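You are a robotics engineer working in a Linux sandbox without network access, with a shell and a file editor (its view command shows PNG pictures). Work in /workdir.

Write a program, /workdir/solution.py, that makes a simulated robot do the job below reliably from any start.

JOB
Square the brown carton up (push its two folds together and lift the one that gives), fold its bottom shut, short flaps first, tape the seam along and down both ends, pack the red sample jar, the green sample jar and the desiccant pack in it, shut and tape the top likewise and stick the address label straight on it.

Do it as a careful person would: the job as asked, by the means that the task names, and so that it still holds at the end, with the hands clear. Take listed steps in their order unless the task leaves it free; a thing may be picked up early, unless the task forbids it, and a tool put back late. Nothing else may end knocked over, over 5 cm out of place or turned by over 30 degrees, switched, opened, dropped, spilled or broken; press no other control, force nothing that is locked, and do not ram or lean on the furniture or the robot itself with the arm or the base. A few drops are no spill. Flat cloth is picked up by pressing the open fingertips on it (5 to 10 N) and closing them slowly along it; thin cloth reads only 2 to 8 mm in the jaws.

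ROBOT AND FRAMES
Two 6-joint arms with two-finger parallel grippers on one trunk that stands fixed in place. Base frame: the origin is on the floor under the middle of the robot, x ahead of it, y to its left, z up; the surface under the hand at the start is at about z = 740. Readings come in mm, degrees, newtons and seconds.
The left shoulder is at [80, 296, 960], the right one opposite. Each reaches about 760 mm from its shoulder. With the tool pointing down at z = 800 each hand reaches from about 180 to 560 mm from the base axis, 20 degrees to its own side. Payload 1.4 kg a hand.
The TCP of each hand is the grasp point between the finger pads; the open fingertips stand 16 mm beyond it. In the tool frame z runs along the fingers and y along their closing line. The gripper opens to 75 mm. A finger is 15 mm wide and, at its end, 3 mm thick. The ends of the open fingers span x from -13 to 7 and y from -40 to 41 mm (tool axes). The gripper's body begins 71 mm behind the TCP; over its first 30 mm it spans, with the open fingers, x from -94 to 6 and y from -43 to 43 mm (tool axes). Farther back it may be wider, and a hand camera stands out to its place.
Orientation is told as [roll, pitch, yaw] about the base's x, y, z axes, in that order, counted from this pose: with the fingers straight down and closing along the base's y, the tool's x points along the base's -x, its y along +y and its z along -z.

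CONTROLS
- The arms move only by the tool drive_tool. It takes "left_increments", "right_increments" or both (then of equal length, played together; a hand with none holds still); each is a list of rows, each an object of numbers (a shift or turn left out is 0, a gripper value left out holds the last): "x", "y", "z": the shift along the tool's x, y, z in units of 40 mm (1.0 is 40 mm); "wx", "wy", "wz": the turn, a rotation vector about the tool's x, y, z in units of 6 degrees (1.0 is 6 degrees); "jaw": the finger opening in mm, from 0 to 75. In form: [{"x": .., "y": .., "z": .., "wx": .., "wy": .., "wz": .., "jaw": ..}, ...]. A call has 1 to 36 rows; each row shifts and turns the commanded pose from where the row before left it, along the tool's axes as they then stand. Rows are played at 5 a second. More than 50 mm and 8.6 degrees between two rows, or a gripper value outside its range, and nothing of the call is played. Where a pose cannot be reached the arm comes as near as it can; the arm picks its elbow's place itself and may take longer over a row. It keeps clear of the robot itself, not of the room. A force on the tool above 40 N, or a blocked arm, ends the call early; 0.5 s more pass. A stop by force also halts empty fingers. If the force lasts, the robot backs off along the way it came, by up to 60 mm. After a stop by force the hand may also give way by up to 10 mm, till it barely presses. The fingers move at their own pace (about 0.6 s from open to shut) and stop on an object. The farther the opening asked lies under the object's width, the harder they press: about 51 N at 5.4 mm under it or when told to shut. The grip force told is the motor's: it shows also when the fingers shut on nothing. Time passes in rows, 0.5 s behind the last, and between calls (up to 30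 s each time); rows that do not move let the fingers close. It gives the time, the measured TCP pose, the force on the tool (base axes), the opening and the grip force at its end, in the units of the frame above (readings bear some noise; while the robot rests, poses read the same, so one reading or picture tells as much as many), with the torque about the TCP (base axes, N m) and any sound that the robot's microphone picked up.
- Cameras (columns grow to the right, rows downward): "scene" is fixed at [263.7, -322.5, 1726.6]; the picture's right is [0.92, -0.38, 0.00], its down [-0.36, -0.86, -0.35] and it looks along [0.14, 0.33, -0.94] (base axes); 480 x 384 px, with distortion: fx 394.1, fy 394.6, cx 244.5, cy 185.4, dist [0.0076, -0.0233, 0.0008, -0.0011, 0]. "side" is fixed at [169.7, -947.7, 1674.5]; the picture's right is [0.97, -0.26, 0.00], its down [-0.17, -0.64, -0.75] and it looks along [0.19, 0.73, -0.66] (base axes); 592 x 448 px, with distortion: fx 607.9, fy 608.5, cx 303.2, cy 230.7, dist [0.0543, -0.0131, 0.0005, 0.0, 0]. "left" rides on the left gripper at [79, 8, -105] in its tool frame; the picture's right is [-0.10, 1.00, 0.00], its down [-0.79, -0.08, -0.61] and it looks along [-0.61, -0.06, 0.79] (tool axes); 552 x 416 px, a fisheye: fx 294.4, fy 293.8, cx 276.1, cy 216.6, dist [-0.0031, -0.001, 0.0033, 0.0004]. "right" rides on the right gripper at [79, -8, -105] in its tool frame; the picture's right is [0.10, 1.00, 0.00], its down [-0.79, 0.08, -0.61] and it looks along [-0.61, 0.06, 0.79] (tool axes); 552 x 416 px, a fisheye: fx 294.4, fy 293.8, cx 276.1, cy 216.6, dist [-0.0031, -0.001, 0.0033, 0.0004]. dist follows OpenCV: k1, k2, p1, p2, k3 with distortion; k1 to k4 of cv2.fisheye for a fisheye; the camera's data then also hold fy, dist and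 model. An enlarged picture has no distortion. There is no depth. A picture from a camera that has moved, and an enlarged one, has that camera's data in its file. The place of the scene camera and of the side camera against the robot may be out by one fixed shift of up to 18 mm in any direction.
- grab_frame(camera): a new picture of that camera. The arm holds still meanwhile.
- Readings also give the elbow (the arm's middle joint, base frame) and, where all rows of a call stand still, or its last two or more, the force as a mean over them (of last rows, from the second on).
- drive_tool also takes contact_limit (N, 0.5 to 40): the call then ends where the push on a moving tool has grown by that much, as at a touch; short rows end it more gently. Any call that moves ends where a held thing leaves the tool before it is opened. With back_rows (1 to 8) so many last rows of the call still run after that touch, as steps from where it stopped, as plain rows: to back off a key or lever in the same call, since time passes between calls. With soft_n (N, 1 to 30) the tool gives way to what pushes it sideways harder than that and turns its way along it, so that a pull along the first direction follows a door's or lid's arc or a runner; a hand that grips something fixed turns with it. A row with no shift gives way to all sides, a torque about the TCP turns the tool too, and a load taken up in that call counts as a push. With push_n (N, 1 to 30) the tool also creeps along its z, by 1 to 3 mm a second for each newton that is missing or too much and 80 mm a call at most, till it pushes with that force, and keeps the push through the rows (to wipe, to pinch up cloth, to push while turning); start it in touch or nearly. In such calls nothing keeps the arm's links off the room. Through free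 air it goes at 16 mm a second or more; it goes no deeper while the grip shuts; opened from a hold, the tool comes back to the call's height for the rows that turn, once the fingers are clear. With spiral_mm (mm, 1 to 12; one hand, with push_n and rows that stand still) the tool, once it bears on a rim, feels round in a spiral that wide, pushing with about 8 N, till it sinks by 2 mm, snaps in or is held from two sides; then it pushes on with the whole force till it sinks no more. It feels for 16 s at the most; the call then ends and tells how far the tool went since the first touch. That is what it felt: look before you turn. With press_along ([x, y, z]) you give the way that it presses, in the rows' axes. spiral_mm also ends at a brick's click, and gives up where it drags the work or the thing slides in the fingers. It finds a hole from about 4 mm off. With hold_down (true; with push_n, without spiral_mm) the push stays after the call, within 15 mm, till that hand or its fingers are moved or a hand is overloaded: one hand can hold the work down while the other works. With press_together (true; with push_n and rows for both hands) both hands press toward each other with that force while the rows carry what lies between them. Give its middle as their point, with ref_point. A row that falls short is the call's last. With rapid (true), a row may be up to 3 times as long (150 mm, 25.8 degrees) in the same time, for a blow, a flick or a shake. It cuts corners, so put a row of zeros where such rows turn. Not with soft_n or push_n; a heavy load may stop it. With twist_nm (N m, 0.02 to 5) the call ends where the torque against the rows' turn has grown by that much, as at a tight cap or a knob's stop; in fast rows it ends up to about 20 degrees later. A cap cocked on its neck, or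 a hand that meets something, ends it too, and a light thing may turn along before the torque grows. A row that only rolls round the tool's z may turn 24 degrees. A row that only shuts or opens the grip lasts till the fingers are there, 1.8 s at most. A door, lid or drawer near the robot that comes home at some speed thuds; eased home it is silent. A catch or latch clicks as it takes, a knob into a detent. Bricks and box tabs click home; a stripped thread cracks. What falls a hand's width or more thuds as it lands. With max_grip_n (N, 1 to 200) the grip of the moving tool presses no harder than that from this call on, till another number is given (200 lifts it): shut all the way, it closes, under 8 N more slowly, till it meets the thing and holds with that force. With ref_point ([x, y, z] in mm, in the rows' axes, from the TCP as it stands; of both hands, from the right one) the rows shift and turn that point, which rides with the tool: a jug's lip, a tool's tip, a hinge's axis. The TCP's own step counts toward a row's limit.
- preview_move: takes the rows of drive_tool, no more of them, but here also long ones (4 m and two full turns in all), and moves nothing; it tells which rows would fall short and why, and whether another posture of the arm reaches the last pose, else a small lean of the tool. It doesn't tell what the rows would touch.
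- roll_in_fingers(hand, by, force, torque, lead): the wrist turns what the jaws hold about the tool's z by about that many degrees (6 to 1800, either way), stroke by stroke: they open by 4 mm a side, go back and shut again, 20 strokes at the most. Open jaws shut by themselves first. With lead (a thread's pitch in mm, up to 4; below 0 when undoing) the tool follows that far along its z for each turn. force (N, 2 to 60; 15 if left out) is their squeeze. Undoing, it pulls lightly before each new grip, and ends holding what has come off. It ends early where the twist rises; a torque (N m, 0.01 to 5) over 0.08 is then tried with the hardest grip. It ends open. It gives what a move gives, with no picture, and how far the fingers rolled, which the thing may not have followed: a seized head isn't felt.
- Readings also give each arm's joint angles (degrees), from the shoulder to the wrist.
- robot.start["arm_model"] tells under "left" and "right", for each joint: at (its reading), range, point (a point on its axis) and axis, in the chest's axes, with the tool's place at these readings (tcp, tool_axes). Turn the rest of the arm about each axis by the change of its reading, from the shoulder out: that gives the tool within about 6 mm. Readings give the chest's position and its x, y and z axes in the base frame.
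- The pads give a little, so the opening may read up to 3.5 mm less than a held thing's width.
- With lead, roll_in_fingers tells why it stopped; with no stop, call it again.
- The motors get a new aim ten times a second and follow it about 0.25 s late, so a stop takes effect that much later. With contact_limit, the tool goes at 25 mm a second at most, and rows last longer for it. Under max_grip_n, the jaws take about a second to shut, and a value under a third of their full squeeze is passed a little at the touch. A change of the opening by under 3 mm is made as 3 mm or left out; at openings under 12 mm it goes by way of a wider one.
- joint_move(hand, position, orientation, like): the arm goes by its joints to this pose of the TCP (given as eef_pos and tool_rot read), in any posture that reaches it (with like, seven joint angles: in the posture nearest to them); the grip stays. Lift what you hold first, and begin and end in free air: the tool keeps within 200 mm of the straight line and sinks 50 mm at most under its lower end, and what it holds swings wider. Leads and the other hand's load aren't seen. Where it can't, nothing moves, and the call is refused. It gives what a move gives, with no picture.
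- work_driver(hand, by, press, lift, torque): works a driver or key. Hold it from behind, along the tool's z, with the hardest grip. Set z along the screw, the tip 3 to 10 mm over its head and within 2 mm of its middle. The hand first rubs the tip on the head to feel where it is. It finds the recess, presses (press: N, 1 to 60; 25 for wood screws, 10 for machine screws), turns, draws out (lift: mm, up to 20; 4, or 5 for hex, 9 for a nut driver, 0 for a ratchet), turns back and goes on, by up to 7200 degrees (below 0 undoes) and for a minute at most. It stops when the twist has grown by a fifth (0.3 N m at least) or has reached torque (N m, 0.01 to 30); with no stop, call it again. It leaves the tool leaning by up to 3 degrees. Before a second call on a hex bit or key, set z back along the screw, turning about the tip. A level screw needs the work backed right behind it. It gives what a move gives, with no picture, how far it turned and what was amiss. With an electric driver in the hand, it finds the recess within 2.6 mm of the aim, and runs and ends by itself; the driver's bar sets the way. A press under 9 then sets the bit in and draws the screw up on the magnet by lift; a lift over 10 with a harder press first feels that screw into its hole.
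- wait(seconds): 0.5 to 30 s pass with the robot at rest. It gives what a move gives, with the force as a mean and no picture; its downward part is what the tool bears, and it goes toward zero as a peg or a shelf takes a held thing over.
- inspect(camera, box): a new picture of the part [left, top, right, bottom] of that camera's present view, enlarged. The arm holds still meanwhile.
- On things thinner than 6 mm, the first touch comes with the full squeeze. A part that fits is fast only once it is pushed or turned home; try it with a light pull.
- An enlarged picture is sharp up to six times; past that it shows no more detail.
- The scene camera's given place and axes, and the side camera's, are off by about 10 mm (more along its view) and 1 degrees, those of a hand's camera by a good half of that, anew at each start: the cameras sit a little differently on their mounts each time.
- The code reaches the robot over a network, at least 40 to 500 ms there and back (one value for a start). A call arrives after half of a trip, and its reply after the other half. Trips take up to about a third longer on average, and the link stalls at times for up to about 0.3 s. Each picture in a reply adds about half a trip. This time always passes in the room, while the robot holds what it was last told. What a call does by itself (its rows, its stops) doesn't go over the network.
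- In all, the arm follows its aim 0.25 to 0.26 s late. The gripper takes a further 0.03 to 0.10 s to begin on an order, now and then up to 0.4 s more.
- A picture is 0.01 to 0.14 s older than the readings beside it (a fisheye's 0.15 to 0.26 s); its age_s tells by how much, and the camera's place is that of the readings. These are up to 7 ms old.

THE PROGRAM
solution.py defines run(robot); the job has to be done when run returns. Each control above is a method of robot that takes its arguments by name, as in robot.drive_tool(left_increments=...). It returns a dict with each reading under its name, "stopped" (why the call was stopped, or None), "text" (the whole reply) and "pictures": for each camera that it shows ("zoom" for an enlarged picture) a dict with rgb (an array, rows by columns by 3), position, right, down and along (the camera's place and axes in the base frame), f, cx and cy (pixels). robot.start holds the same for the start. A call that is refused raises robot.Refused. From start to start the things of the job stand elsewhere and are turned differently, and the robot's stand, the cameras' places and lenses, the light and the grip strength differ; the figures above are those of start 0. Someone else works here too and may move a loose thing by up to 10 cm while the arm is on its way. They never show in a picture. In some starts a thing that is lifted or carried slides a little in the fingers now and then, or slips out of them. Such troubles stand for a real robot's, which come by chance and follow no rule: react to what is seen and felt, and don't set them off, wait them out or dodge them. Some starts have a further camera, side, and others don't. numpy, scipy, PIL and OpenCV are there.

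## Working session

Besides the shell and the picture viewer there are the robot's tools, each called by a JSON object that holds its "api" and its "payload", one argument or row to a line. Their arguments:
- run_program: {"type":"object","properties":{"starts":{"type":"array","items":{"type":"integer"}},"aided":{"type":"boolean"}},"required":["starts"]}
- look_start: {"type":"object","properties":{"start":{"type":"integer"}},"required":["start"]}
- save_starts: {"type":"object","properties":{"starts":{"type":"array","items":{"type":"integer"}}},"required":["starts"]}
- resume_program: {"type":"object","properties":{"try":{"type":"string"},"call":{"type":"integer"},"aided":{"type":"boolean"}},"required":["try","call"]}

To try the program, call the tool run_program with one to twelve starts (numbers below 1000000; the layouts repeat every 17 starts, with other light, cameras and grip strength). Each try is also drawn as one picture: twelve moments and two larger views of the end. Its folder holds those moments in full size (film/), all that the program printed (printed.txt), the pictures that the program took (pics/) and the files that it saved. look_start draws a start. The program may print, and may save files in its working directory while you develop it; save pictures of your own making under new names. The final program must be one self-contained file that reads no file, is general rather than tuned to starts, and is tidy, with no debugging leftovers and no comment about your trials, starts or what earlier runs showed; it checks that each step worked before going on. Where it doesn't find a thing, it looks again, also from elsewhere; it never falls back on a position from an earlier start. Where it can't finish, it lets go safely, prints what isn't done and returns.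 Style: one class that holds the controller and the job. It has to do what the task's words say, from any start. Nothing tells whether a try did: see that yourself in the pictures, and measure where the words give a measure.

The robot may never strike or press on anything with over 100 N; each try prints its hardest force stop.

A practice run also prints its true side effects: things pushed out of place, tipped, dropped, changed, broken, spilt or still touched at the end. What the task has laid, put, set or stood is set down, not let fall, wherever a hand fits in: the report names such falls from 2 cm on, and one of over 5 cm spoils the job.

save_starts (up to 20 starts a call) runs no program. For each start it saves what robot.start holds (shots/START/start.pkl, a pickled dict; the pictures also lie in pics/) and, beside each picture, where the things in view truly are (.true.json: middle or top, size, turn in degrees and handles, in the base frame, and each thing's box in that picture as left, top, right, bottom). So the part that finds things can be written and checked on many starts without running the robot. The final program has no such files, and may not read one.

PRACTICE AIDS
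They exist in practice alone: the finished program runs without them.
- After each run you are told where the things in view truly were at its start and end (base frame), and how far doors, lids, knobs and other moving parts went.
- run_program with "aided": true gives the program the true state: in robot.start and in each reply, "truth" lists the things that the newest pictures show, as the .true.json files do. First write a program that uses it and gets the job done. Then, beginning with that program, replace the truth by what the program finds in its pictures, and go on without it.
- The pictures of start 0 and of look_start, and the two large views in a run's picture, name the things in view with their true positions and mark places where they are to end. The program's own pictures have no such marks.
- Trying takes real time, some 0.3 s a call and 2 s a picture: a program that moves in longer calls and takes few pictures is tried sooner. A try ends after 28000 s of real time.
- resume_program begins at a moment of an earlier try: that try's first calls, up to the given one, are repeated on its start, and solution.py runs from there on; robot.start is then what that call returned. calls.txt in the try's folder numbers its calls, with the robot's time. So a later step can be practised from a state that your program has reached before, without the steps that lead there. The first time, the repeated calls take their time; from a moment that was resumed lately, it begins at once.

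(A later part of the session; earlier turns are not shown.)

```bash
cd /workdir; wc -l src/*.py dev/hz.py; cat solution.py
```

```text
  275 src/a_head.py
  273 src/b_arm.py
  425 src/c_see.py
  228 src/d_erect.py
  264 src/e_close.py
   91 src/f_fill.py
    5 src/z_tail.py
   78 dev/hz.py
 1639 total
import sys; sys.path.insert(0,'/workdir/dev')
from hz import *
def run(robot):
    g=Dev(robot); g.resume('060_start0','129'); g.carton[4:]=0,58,0,0; g.loud=2
    g.steps('fold_short','fold_long',lambda g:setattr(g,'loud',0),'tape','turn_over','pack:red','pack:green','pack:pack','fold_short2','fold_long2','tape2')
```

```bash
cd /workdir; cat src/a_head.py src/b_arm.py
```

```text
"""Erect, pack, tape and label a carton with two soft-jointed arms.

Lengths are in mm, angles in degrees, forces in N, all in the base frame.  A waypoint is
(position, axes, wrench): where the tool is to stand and what it is to exert there.  The joints
are springs, so a wrench is made by commanding them past the waypoint.  A set of boxes is
(centres, axes, half sizes).
"""
import warnings
from functools import partial
from itertools import combinations, product

import cv2
import numpy as np
from scipy.ndimage import map_coordinates
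from scipy.sparse.csgraph import dijkstra
from scipy.spatial.distance import cdist
from scipy.spatial.transform import Rotation

LEFT, RIGHT = HANDS = ('left', 'right')
LYING, INVERTED, UPRIGHT = 'lying', 'inverted', 'upright'
HINGE = {INVERTED: 181.5, UPRIGHT: 104.4}
GOODS = 'red', 'green', 'pack'
TAPING = -35
SLOTS = {'red': (TAPING, 72, 45), 'green': (TAPING, 15, 10), 'pack': (90, 62, 30)}
HOME = np.array([455., -130])
OTHER = {LEFT: RIGHT, RIGHT: LEFT}
SIDE = {LEFT: 1, RIGHT: -1}
SHOULDER = {hand: np.array([60, 300. * SIDE[hand], 960]) for hand in HANDS}
JOINT_LOW = np.array([-148., -88, 2, -88, 2, -118])
JOINT_HIGH = np.array([173., 118, 175, 88, 178, 118])
STIFFNESS = np.array([80., 80, 80, 10, 10, 10])
FLEX = .085
SAG = np.array([0, 2.5, -1, 5.5, 1.5, 0]) / 1000
DOWN = np.diag([-1., 1, -1])
EX, EY, EZ = np.eye(3)
TIP, OUTER = np.array([-3., 0, 16]), np.array([-3., -37.5, 16])
PARKED = {LEFT: np.array([-25., -4, 106, 66, 34, -79]), RIGHT: np.array([-33., -39, 104, 70, 36, 61])}
BALL = 42
STAND = (np.array([(35., 0, 660), (-55, 0, 1000), (-55, 0, 1600)]), np.array([np.eye(3)] * 3),
         np.array([(125., 450, 200), (35, 35, 400), (130, 170, 250)]))
TABLE = 740.
CARD = 3.4
LENS = np.array([79., 0, -105])
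CORNERS = np.array(list(product((-1, 1), repeat=3)))


def require(condition, otherwise):
    if not condition:
        raise RuntimeError(otherwise)


def vec(*values):
    return np.array(values, float)


def cs(angle):
    return np.cos(np.radians(angle)), np.sin(np.radians(angle))


def rx(angle):
    c, s = cs(angle)
    return np.array([[1, 0, 0], [0, c, -s], [0, s, c]])


def ry(angle):
    c, s = cs(angle)
    return np.array([[c, 0, s], [0, 1, 0], [-s, 0, c]])


def rz(angle):
    c, s = cs(angle)
    return np.array([[c, -s, 0], [s, c, 0], [0, 0, 1]])


def turned(rotvec):
    return Rotation.from_rotvec(np.radians(rotvec)).as_matrix()


def rotvec(axes):
    return np.degrees(Rotation.from_matrix(axes).as_rotvec())


def norm(v):
    return np.linalg.norm(v, axis=-1)


def wrap(angle, period=360):
    return (angle + period / 2) % period - period / 2


def aim(heading, pitch, roll=0):
    """Tool axes that point along a heading, pitched up from straight down."""
    return rz(heading) @ ry(-pitch) @ DOWN @ rz(roll)


def way(point, axes, force=(0, 0, 0), at=TIP, torque=(0, 0, 0)):
    """Waypoint that puts the tool's point `at` on `point` and exerts `force` there."""
    arm = axes @ at
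    return point - arm, axes, np.r_[force, np.cross(arm / 1000, force) + torque]


def spot(place, point):
    """A point given in the frame of a place (x, y, heading) on the table."""
    return vec(*place[:2], TABLE) + np.asarray(point) @ rz(place[2]).T


def moved(place, x, y, turn=0):
    return vec(*spot(place, (x, y, 0))[:2], place[2] + turn)


def local(place, point, axes, force=(0, 0, 0), at=TIP, torque=(0, 0, 0)):
    """A waypoint given in the frame of a place."""
    turn = rz(place[2])
    return way(spot(place, point), turn @ axes, turn @ force, at, turn @ torque)


def shifted(waypoint, shift):
    return (waypoint[0] + shift, *waypoint[1:])


def both(*moments):
    """Each hand's path from a series of moments, which give each hand a waypoint."""
    return {hand: [moment[hand] for moment in moments] for hand in moments[0]}


def box(centre, heading, half):
    return vec(centre), rz(heading)[None], vec(half)


def joined(sets):
    return tuple(map(np.concatenate, zip(*sets)))


def corners(boxes):
    return boxes[0][:, None] + (CORNERS * boxes[2][:, None]) @ boxes[1].transpose(0, 2, 1)


def drum(x, y, radius, low, high):
    return np.array([(x + radius * cs(a)[0], y + radius * cs(a)[1], z) for a in range(0, 360, 18) for z in (low, high)])


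def forward(hand, q):
    """Tool position and axes, and the joints' places and axes."""
    g = -SIDE[hand]
    base = rz(g * q[0])
    shoulder = SHOULDER[hand] + base[:, 0] * 20
    elbow = shoulder + base @ ry(q[1]) @ (0, 0, 264)
    wrist = elbow + base @ ry(q[1] + q[2]) @ (-60, 0, 245)
    bent = base @ ry(q[1] + q[2] + q[3])
    neck = wrist + bent[:, 2] * 74
    axes = bent @ rx(g * (q[4] - 90)) @ rz(g * q[5])
    places = np.array([SHOULDER[hand], shoulder, elbow, wrist, neck, neck])
    pins = np.array([g * EZ, base[:, 1], base[:, 1], base[:, 1], g * bent[:, 0], g * axes[:, 2]])
    return neck + axes @ (44, 0, 166.3), axes, places, pins


def inverse(hand, position, axes):
    """Joint angles for a tool pose, and how many mm of reach are left."""
    g = -SIDE[hand]
    neck = position - axes @ (44, 0, 166.3) - SHOULDER[hand]
    heading = np.degrees(np.arctan2(neck[1], neck[0]))
    local = rz(-heading) @ axes
    pitch = (np.degrees(np.arctan2(local[0, 2], local[2, 2])) + 60) % 360 - 60
    sway = -np.degrees(np.arcsin(np.clip(local[1, 2], -1, 1)))
    rest = (ry(pitch) @ rx(sway)).T @ local
    out, up = np.hypot(*neck[:2]) - 20 - 74 * cs(pitch)[1], neck[2] - 74 * cs(pitch)[0]
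    span, fore = np.hypot(out, up), np.hypot(245, 60)
    bend = np.arccos(np.clip((span ** 2 - 264 ** 2 - fore ** 2) / (2 * 264 * fore), -1, 1))
    lift = np.degrees(np.arctan2(out, up) - np.arctan2(fore * np.sin(bend), 264 + fore * np.cos(bend)))
    elbow = np.degrees(bend + np.arctan2(60, 245))
    roll = np.degrees(np.arctan2(rest[1, 0], rest[0, 0]))
    return vec(g * heading, lift, elbow, pitch - lift - elbow, 90 + g * sway, g * roll), 264 + fore - span


def yielding(hand, q, wrench=np.zeros(6)):
    """Degrees by which the links sag under the hand's weight, and by which the joints give under a wrench."""
    position, axes, places, pins = forward(hand, q)
    levers = np.cross(pins, position - places)
    sag = -SAG * (levers - np.cross(pins, axes @ (36, 0, 100)))[:, 2]
    return sag, np.degrees((levers @ wrench[:3] / 1000 + pins @ wrench[3:]) / STIFFNESS) * (1 + FLEX)


def panels(centre, axes, shear, flaps):
    """The carton's twelve boards.  Its x runs along the seam and its z along the tube;
    flaps[end][wall] counts the walls at -y, +x, +y, -x, and end 1 is at +z."""
    slant = vec(-cs(shear)[0], cs(shear)[1], 0) * 80
    corners = [-115 * EX - slant, 115 * EX - slant, 115 * EX + slant, -115 * EX + slant]
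    boards = []
    for k in range(4):
        a, b = corners[k], corners[(k + 1) % 4]
        length, middle, rise = norm(b - a), (a + b) / 2, (50.5, 47)[k % 2]
        along = (b - a) / length
        out = vec(along[1], -along[0], 0)
        boards.append((middle + out * CARD / 2, np.c_[along, out, EZ], (length / 2, CARD / 2, rise)))
        for end, z in enumerate((-EZ, EZ)):
            c, s = cs(flaps[end][k])
            free, face = z * c - out * s, out * c + z * s
            boards.append((middle + z * rise + free * 40 + face * CARD / 2, np.c_[along, face, free],
                           (length / 2 - 3, CARD / 2, 40)))
    centres, frames, halves = map(np.array, zip(*boards))
    return centre + centres @ axes.T, axes @ frames, halves


def distance(points, boxes):
    """Signed distance from each point to the nearest box."""
    over = abs((points[None] - boxes[0][:, None]) @ boxes[1]) - boxes[2][:, None]
    return (norm(np.maximum(over, 0)) + np.minimum(over.max(2), 0)).min(0)


def off_line(points, a, b):
    """Least distance of the points from a line segment."""
    share = np.clip((points - a) @ (b - a) / ((b - a) @ (b - a)), 0, 1)
    return norm(points - a - share[:, None] * (b - a)).min()


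def cast(boxes, eye, rays):
    """How many ray lengths from the eye each ray meets its first box, and which."""
    origin = np.einsum('bi,bij->bj', eye - boxes[0], boxes[1])[:, None]
    local = rays @ boxes[1] + 1e-12
    a, b = (-boxes[2][:, None] - origin) / local, (boxes[2][:, None] - origin) / local
    enter, leave = np.minimum(a, b).max(2), np.maximum(a, b).min(2)
    hits = np.where((enter <= leave) & (enter > 0), enter, np.inf)
    return hits.min(0), hits.argmin(0)


def project(camera, points):
    local = (points - camera['position']) @ camera['axes']
    k = camera.get('dist', np.zeros(5))
    if camera.get('model') == 'fisheye':
        radius = np.maximum(norm(local[..., :2]), 1e-9)
        t = np.arctan2(radius, local[..., 2])
        flat = local[..., :2] * (t * np.polyval([*k[::-1], 1], t * t) / radius)[..., None]
    else:
        flat = np.clip(local[..., :2] / np.maximum(local[..., 2:], 1), -1.5, 1.5)
        x, y = flat[..., 0], flat[..., 1]
        r2 = x * x + y * y
        skew = np.stack([2 * k[2] * x * y + k[3] * (r2 + 2 * x * x), k[2] * (r2 + 2 * y * y) + 2 * k[3] * x * y], -1)
        flat = flat * np.polyval([k[4], k[1], k[0], 1], r2)[..., None] + skew
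    return flat * (camera['f'], camera.get('fy', camera['f'])) + (camera['cx'], camera['cy'])


def sample(image, pixels):
    return map_coordinates(image, [pixels[..., 1], pixels[..., 0]], order=1, cval=np.nan)


def ramp(value, low, high):
    return np.clip((value - low) / (high - low), 0, 1)


def climb(score, x, steps, rounds=5):
    """Pattern search for the highest score."""
    x, best = vec(*x), score(x)
    for level in range(rounds):
        for _ in range(8):
            before = best
            for step in np.diag(steps) / 2 ** level:
                for trial in (x + step, x - step):
                    value = score(trial)
                    if value > best:
                        x, best = trial, value
                        break
            if best == before:
                break
    return x, best


ROLLER, BALANCE = vec(235.5, -32.5, 0), vec(115, 10, 0)
FORWARD, REVERSED = (np.zeros(3), ry(-25) @ DOWN), (35 * EX, rz(180) @ ry(22) @ DOWN)
GUN = np.r_[drum(129.5, 26.5, 54, -29, 29), drum(235.5, -32.5, 12, -29, 29)[::3],
            [(x, y, z) for x, y in ((-60, 0), (100, -30), (160, -40), (200, -45), (225, -5)) for z in (-20, 20)]]
SOLIDS = {'red': [('red', drum(0, 0, 25, 0, 40))], 'green': [('green', drum(0, 0, 25, 0, 40))],
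          'gun': [('blue', CORNERS * (62, 11, 14) + (3, -2, 29)), ('orange', drum(129.5, 26.5, 54, 5, 53)),
                  ('blue', drum(129.5, 26.5, 37, 54, 55))]}


class Packer:
    """The arm controller, the vision and the job."""

    def __init__(self, robot):
        self.robot = robot
        self.reading = robot.start
        self.given = {name: {k: v for k, v in picture.items() if k != 'rgb'} | {'size': picture['rgb'].shape[1::-1]}
                      for name, picture in robot.start['pictures'].items()}
        self.offset = {hand: np.zeros(6) for hand in HANDS}
        self.base = {hand: (SHOULDER[hand], np.eye(3)) for hand in HANDS}
        self.mount = {name: np.zeros(6) for name in (*HANDS, 'scene')}
        self.jaw = {hand: robot.start[hand + '_grip_width'] for hand in HANDS}
        self.load = {hand: np.zeros((0, 3)) for hand in HANDS}
        self.things = {'anything': box((500, 0, TABLE), 0, (400, 700, 80)),
                       'wall': box((400, 700, 1000), 0, (600, 130, 600))}
        self.place, self.packed, self.grasp = {}, [], None
        self.stance, self.carton, self.rival = LYING, None, None
        self.clouds = {}
        self.random = np.random.default_rng(0)
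        self.command, self.target = {}, {}
        self.resync()

    # ---- readings and motion

    def joints(self, hand):
        return np.delete(vec(*self.reading[hand + '_joint angles']), 2)

    def pose(self, hand, q=None):
        """Where the tool truly stands at these joint readings, or now."""
        if q is None:
            q = self.joints(hand) + FLEX * (self.joints(hand) - self.command[hand])
        q = q + self.offset[hand]
        position, axes = forward(hand, q + yielding(hand, q)[0])[:2]
        origin, tilt = self.base[hand]
        return origin + tilt @ (position - SHOULDER[hand]), tilt @ axes

    def point(self, hand, at=TIP):
        position, axes = self.pose(hand)
        return position + axes @ at

    def width(self, hand):
        return self.reading[hand + '_grip_width']

    def miss(self, hand):
        """How far the fingertips are from their waypoint."""
        return norm(self.point(hand) - self.target[hand][0] - self.target[hand][1] @ TIP)

    def resync(self):
        """After a stop the commanded pose of both hands is the measured one."""
        for hand in HANDS:
            self.command[hand] = self.joints(hand)
            self.target[hand] = (*self.pose(hand), np.zeros(6))

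    def solve(self, hand, waypoint):
        """Joint command for a waypoint, and its margin to the arm's limits."""
        position, axes, wrench = waypoint
        origin, tilt = self.base[hand]
        q, spare = inverse(hand, SHOULDER[hand] + (position - origin) @ tilt, tilt.T @ axes)
        sag, give = yielding(hand, q, wrench)
        q = q - sag - self.offset[hand]
        both = np.array([q, q + give])
        return q + give, min((both - JOINT_LOW).min(), (JOINT_HIGH - both).min(), both[:, 2].min() - 20, spare)

    def drive(self, **arguments):
        self.reading = self.robot.drive_tool(**arguments)
        if self.reading['stopped'] or 'out of reach' in self.reading['text']:
            self.resync()
            raise RuntimeError(self.reading['stopped'] or 'a move fell short')

    def play(self, paths, jaw=None):
        """Play equally long lists of joint commands."""
        jaw = jaw if isinstance(jaw, dict) else dict.fromkeys(paths, jaw)
        for first in range(0, len(next(iter(paths.values()))), 36):
            arguments = {}
            for hand, path in paths.items():
                poses = [forward(hand, q)[:2] for q in (self.command[hand], *path[first:first + 36])]
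                rows = [dict(zip(('x', 'y', 'z', 'wx', 'wy', 'wz'),
                                 np.r_[(b[0] - a[0]) @ a[1] / 40, rotvec(a[1].T @ b[1]) / 6].tolist()))
                        for a, b in zip(poses, poses[1:])]
                if jaw.get(hand) is not None:
                    self.jaw[hand] = rows[0]['jaw'] = float(jaw[hand])
                arguments[hand + '_increments'] = rows
                self.command[hand] = path[first:first + 36][-1]
            self.drive(**arguments)

    @staticmethod
    def rows_between(hand, q0, q1, step, turn):
        a, b = forward(hand, q0), forward(hand, q1)
        return max(norm(b[0] - a[0]) / step, norm(rotvec(a[1].T @ b[1])) / turn)

    def move(self, paths, step=15, turn=6, hold=0, jaw=None):
        """Take the hands together through their waypoints along straight lines."""
        paths = {hand: path if isinstance(path, list) else [path] for hand, path in paths.items()}
        commands = {hand: [] for hand in paths}
        for leg in zip(*paths.values()):
            ends = {hand: (self.target[hand], end) for hand, end in zip(paths, leg)}
            count = 1 + int(max(max(norm(b[0] - a[0]) / step, norm(rotvec(a[1].T @ b[1])) / turn,
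                                    self.rows_between(hand, self.solve(hand, a)[0], self.solve(hand, b)[0], 2 * step, 6))
                                for hand, (a, b) in ends.items()))
            for hand, (a, b) in ends.items():
                swing = rotvec(a[1].T @ b[1])
                for f in np.arange(1, count + 1) / count:
                    q, margin = self.solve(hand, (a[0] + (b[0] - a[0]) * f, a[1] @ turned(swing * f),
                                                  a[2] + (b[2] - a[2]) * f))
                    if margin < 0:
                        self.resync_targets()
                        raise RuntimeError(f'the {hand} hand cannot reach {b[0].round()}')
                    commands[hand].append(q)
                self.target[hand] = b
        self.play({hand: path + path[-1:] * hold for hand, path in commands.items()}, jaw)

    def resync_targets(self):
        for hand in HANDS:
            self.target[hand] = (*self.pose(hand, self.command[hand]), np.zeros(6))

    def nudge(self, hand, shift, **options):
        """Move by a shift, and stop pushing."""
        self.move({hand: (self.target[hand][0] + shift, self.target[hand][1], np.zeros(6))}, **options)

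    def grip(self, hand, opening, **options):
        self.jaw[hand] = opening
        self.drive(**{hand + '_increments': [{'jaw': float(opening)}] * 2}, **options)

    def pinch_card(self, hand):
        self.grip(hand, 0)
        require(1.5 < self.width(hand) < 8, 'the flap is not in the fingers')

    # ---- clearance and routes

    def cloud(self, opening):
        """Points on the hand's surface, in the tool frame."""
        opening = 5 * round(opening / 5)
        if opening not in self.clouds:
            points = []
            for z in (16, 6, -6, -18, -32, -45, -58):
                heel = np.interp(-z, [-16, 8, 27, 38, 45], [-8, -33, -57, -79, -100])
                half = opening / 2 + np.interp(-z, [-16, 4, 25, 60], [3, 7, 25, 25])
                points += [(x, y, z) for x in np.linspace(heel, 2, 2 + int(-heel / 22))
                           for y in {half, -half, opening / 2, -opening / 2}]
            points += [(x, y, z) for x in np.linspace(-94, 6, 6) for y in np.linspace(-48, 48, 5) for z in (-71, -101)]
            points += [(33 * cs(a)[0] - 44, 33 * cs(a)[1], z) for z in (-120, -145, -170) for a in range(0, 360, 45)]
            points += [(x, y, z) for x in (65, 95) for y in (-22, 22) for z in (-95, -125)]
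            points += [(79 - 100 * f, 0, -115 - 20 * f) for f in np.linspace(0, 1, 6)]
            self.clouds[opening] = np.array(points)
        return self.clouds[opening]

    def body(self, hand, waypoint=None, q=None, opening=None, skip=0):
        """Points on hand and load, less the last `skip` mm of the fingers; centres of balls that cover
        the arm; and the hand's clearance to its own arm."""
        if q is None:
            q = self.joints(hand) if waypoint is None else self.solve(hand, (*waypoint[:2], np.zeros(6)))[0]
        position, axes = self.pose(hand, q)
        places = forward(hand, q + self.offset[hand])[2]
        cloud = self.cloud(self.jaw[hand] if opening is None else opening)
        cloud = position + np.r_[cloud[cloud[:, 2] <= 16 - skip], self.load[hand]] @ axes.T
        arm = [places[k] + (places[k + 1] - places[k]) * i / n for k, n in ((1, 5), (2, 6), (3, 2)) for i in range(n)]
        own = min(off_line(cloud, places[0] - 100 * EZ, places[0]) - 65, off_line(cloud, *places[1:3]) - 45)
        return cloud, np.array([*arm, places[4]]), own

    @staticmethod
    def apart(a, b):
        """Clearance between two bodies."""
        return min(cdist(a[i], b[j]).min() - BALL * (i + j) for i in (0, 1) for j in (0, 1)) - 8

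    @staticmethod
    def gaps(body, things):
        """Clearance of a body to the table, to the robot itself and to each thing."""
        points, radii = np.r_[body[:2]], np.repeat([0, BALL], [len(body[0]), len(body[1])])
        gaps = [(distance(points, thing) - radii).min() for thing in (STAND, *things)]
        return vec((points[:, 2] - radii).min() - TABLE, min(body[2], gaps[0]), *gaps[1:])

    def route(self, hand, goal, margin=25):
        """Joint waypoints of a free path; near its ends it may be as tight as they are."""
        other = self.body(OTHER[hand])
        start, weight = self.command[hand], vec(8, 8, 6, 4, 3, 2)

        def gaps(q):
            body = self.body(hand, q=q)
            return np.r_[self.gaps(body, self.things.values()), self.apart(body, other)]

        def free(q):
            lengths = norm((q - [start, goal]) * weight)
            if lengths.min() > 25 and ((q < JOINT_LOW + 2).any() or (q > JOINT_HIGH - 2).any() or q[2] < 20):
                return False
            return (gaps(q) >= np.minimum(margin, (ends - 3 + .1 * lengths[:, None]).min(0))).all()

        def clear(path):
            for a, b in zip(path, path[1:]):
                count = int(norm((b - a) * weight) / 20) + 1
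                if not all(free(a + (b - a) * (i + 1) / count) for i in self.random.permutation(count)):
                    return False
            return True

        ends = np.array([gaps(start), gaps(goal)])
        if clear([start, goal]):
            return [start, goal]
        best, shortest = None, np.inf
        for k in range(2500):
            spread = self.random.uniform(30, 150 + k / 3) / weight / 2
            shares = ([self.random.random()], [.1, .9], [0, .5, 1])[k % 3 if k > 300 else k % 2]
            path = [start, *[start + (goal - start) * f + self.random.normal(size=6) * spread for f in shares], goal]
            length = norm(np.diff(path, axis=0) * weight).sum()
            if length < shortest and all(map(free, path[1:-1])) and clear(path):
                best, shortest = path, length
            if best and k > 120:
                return best
        raise RuntimeError(f'no free way for the {hand} hand')

    def transit(self, hand, waypoint, jaw=None, step=40):
        """Go through free air to a waypoint."""
        goal, margin = self.solve(hand, waypoint)
        if margin < 0:
            raise RuntimeError(f'the {hand} hand cannot reach {waypoint[0].round()}')
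        if jaw is not None:
            self.jaw[hand] = max(jaw, self.jaw[hand])
        path, commands = self.route(hand, goal), []
        for a, b in zip(path, path[1:]):
            probe = np.linspace(a, b, 13)
            count = 1 + int(12 * max(self.rows_between(hand, u, v, step, 8) for u, v in zip(probe, probe[1:])))
            commands += [*np.linspace(a, b, count + 1)[1:], b]
        self.target[hand] = waypoint
        self.play({hand: commands}, jaw)

    def room(self, paths, without=('carton',), opening=None, enough=-np.inf):
        """The least reach margin, in degrees, or half clearance along the hands' waypoints."""
        least = min(self.solve(hand, waypoint)[1] for hand, path in paths.items() for waypoint in path)
        things = [boxes for name, boxes in self.things.items() if name not in without]
        for moment in zip(*paths.values()):
            if least < enough:
                break
            bodies = [self.body(hand, waypoint, opening=opening) for hand, waypoint in zip(paths, moment)]
            for body in bodies:
                gaps = self.gaps(body, things)
                least = min(least, gaps[1:].min() / 2, gaps[0] + 18)
            if len(bodies) == 2:
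                least = min(least, self.apart(*bodies) / 2)
        return least

    def best(self, options, plan, good=8, least=0, **settings):
        """The first of the options whose plan has room enough, else the one with the most, else None."""
        best = None
        for option in options:
            room = self.room(plan(option), enough=least, **settings)
            if room > least:
                best, least = option, room
            if least >= good:
                break
        return best

    def choose(self, options, plan, **settings):
        option = self.best(options, plan, **settings)
        require(option is not None, 'no posture fits')
        return option

    def park(self, *hands):
        """Take the hands aside, to where their cameras watch the carton."""
        for hand in hands or sorted(HANDS, key=lambda hand: -self.point(hand)[2]):
            if norm(self.command[hand] - PARKED[hand]) > 1:
                self.transit(hand, (*self.pose(hand, PARKED[hand]), np.zeros(6)))

    def approach(self, waypoints, jaw):
        """Bring the hands up to the carton, and make sure that it is still in its place."""
        for hand, waypoint in waypoints.items():
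            self.transit(hand, waypoint, jaw[hand] if isinstance(jaw, dict) else jaw)
        self.glance(*waypoints)

    def anchor(self, hand):
        """Make the robot's own commanded pose equal to ours."""
        position, axes = forward(hand, self.command[hand])[:2]
        angles = Rotation.from_matrix(axes @ DOWN).as_euler('xyz', degrees=True)
        self.reading = self.robot.joint_move(hand=hand, position=position.tolist(), orientation=angles.tolist(),
                                             like=np.insert(self.command[hand], 2, 0).tolist())
```

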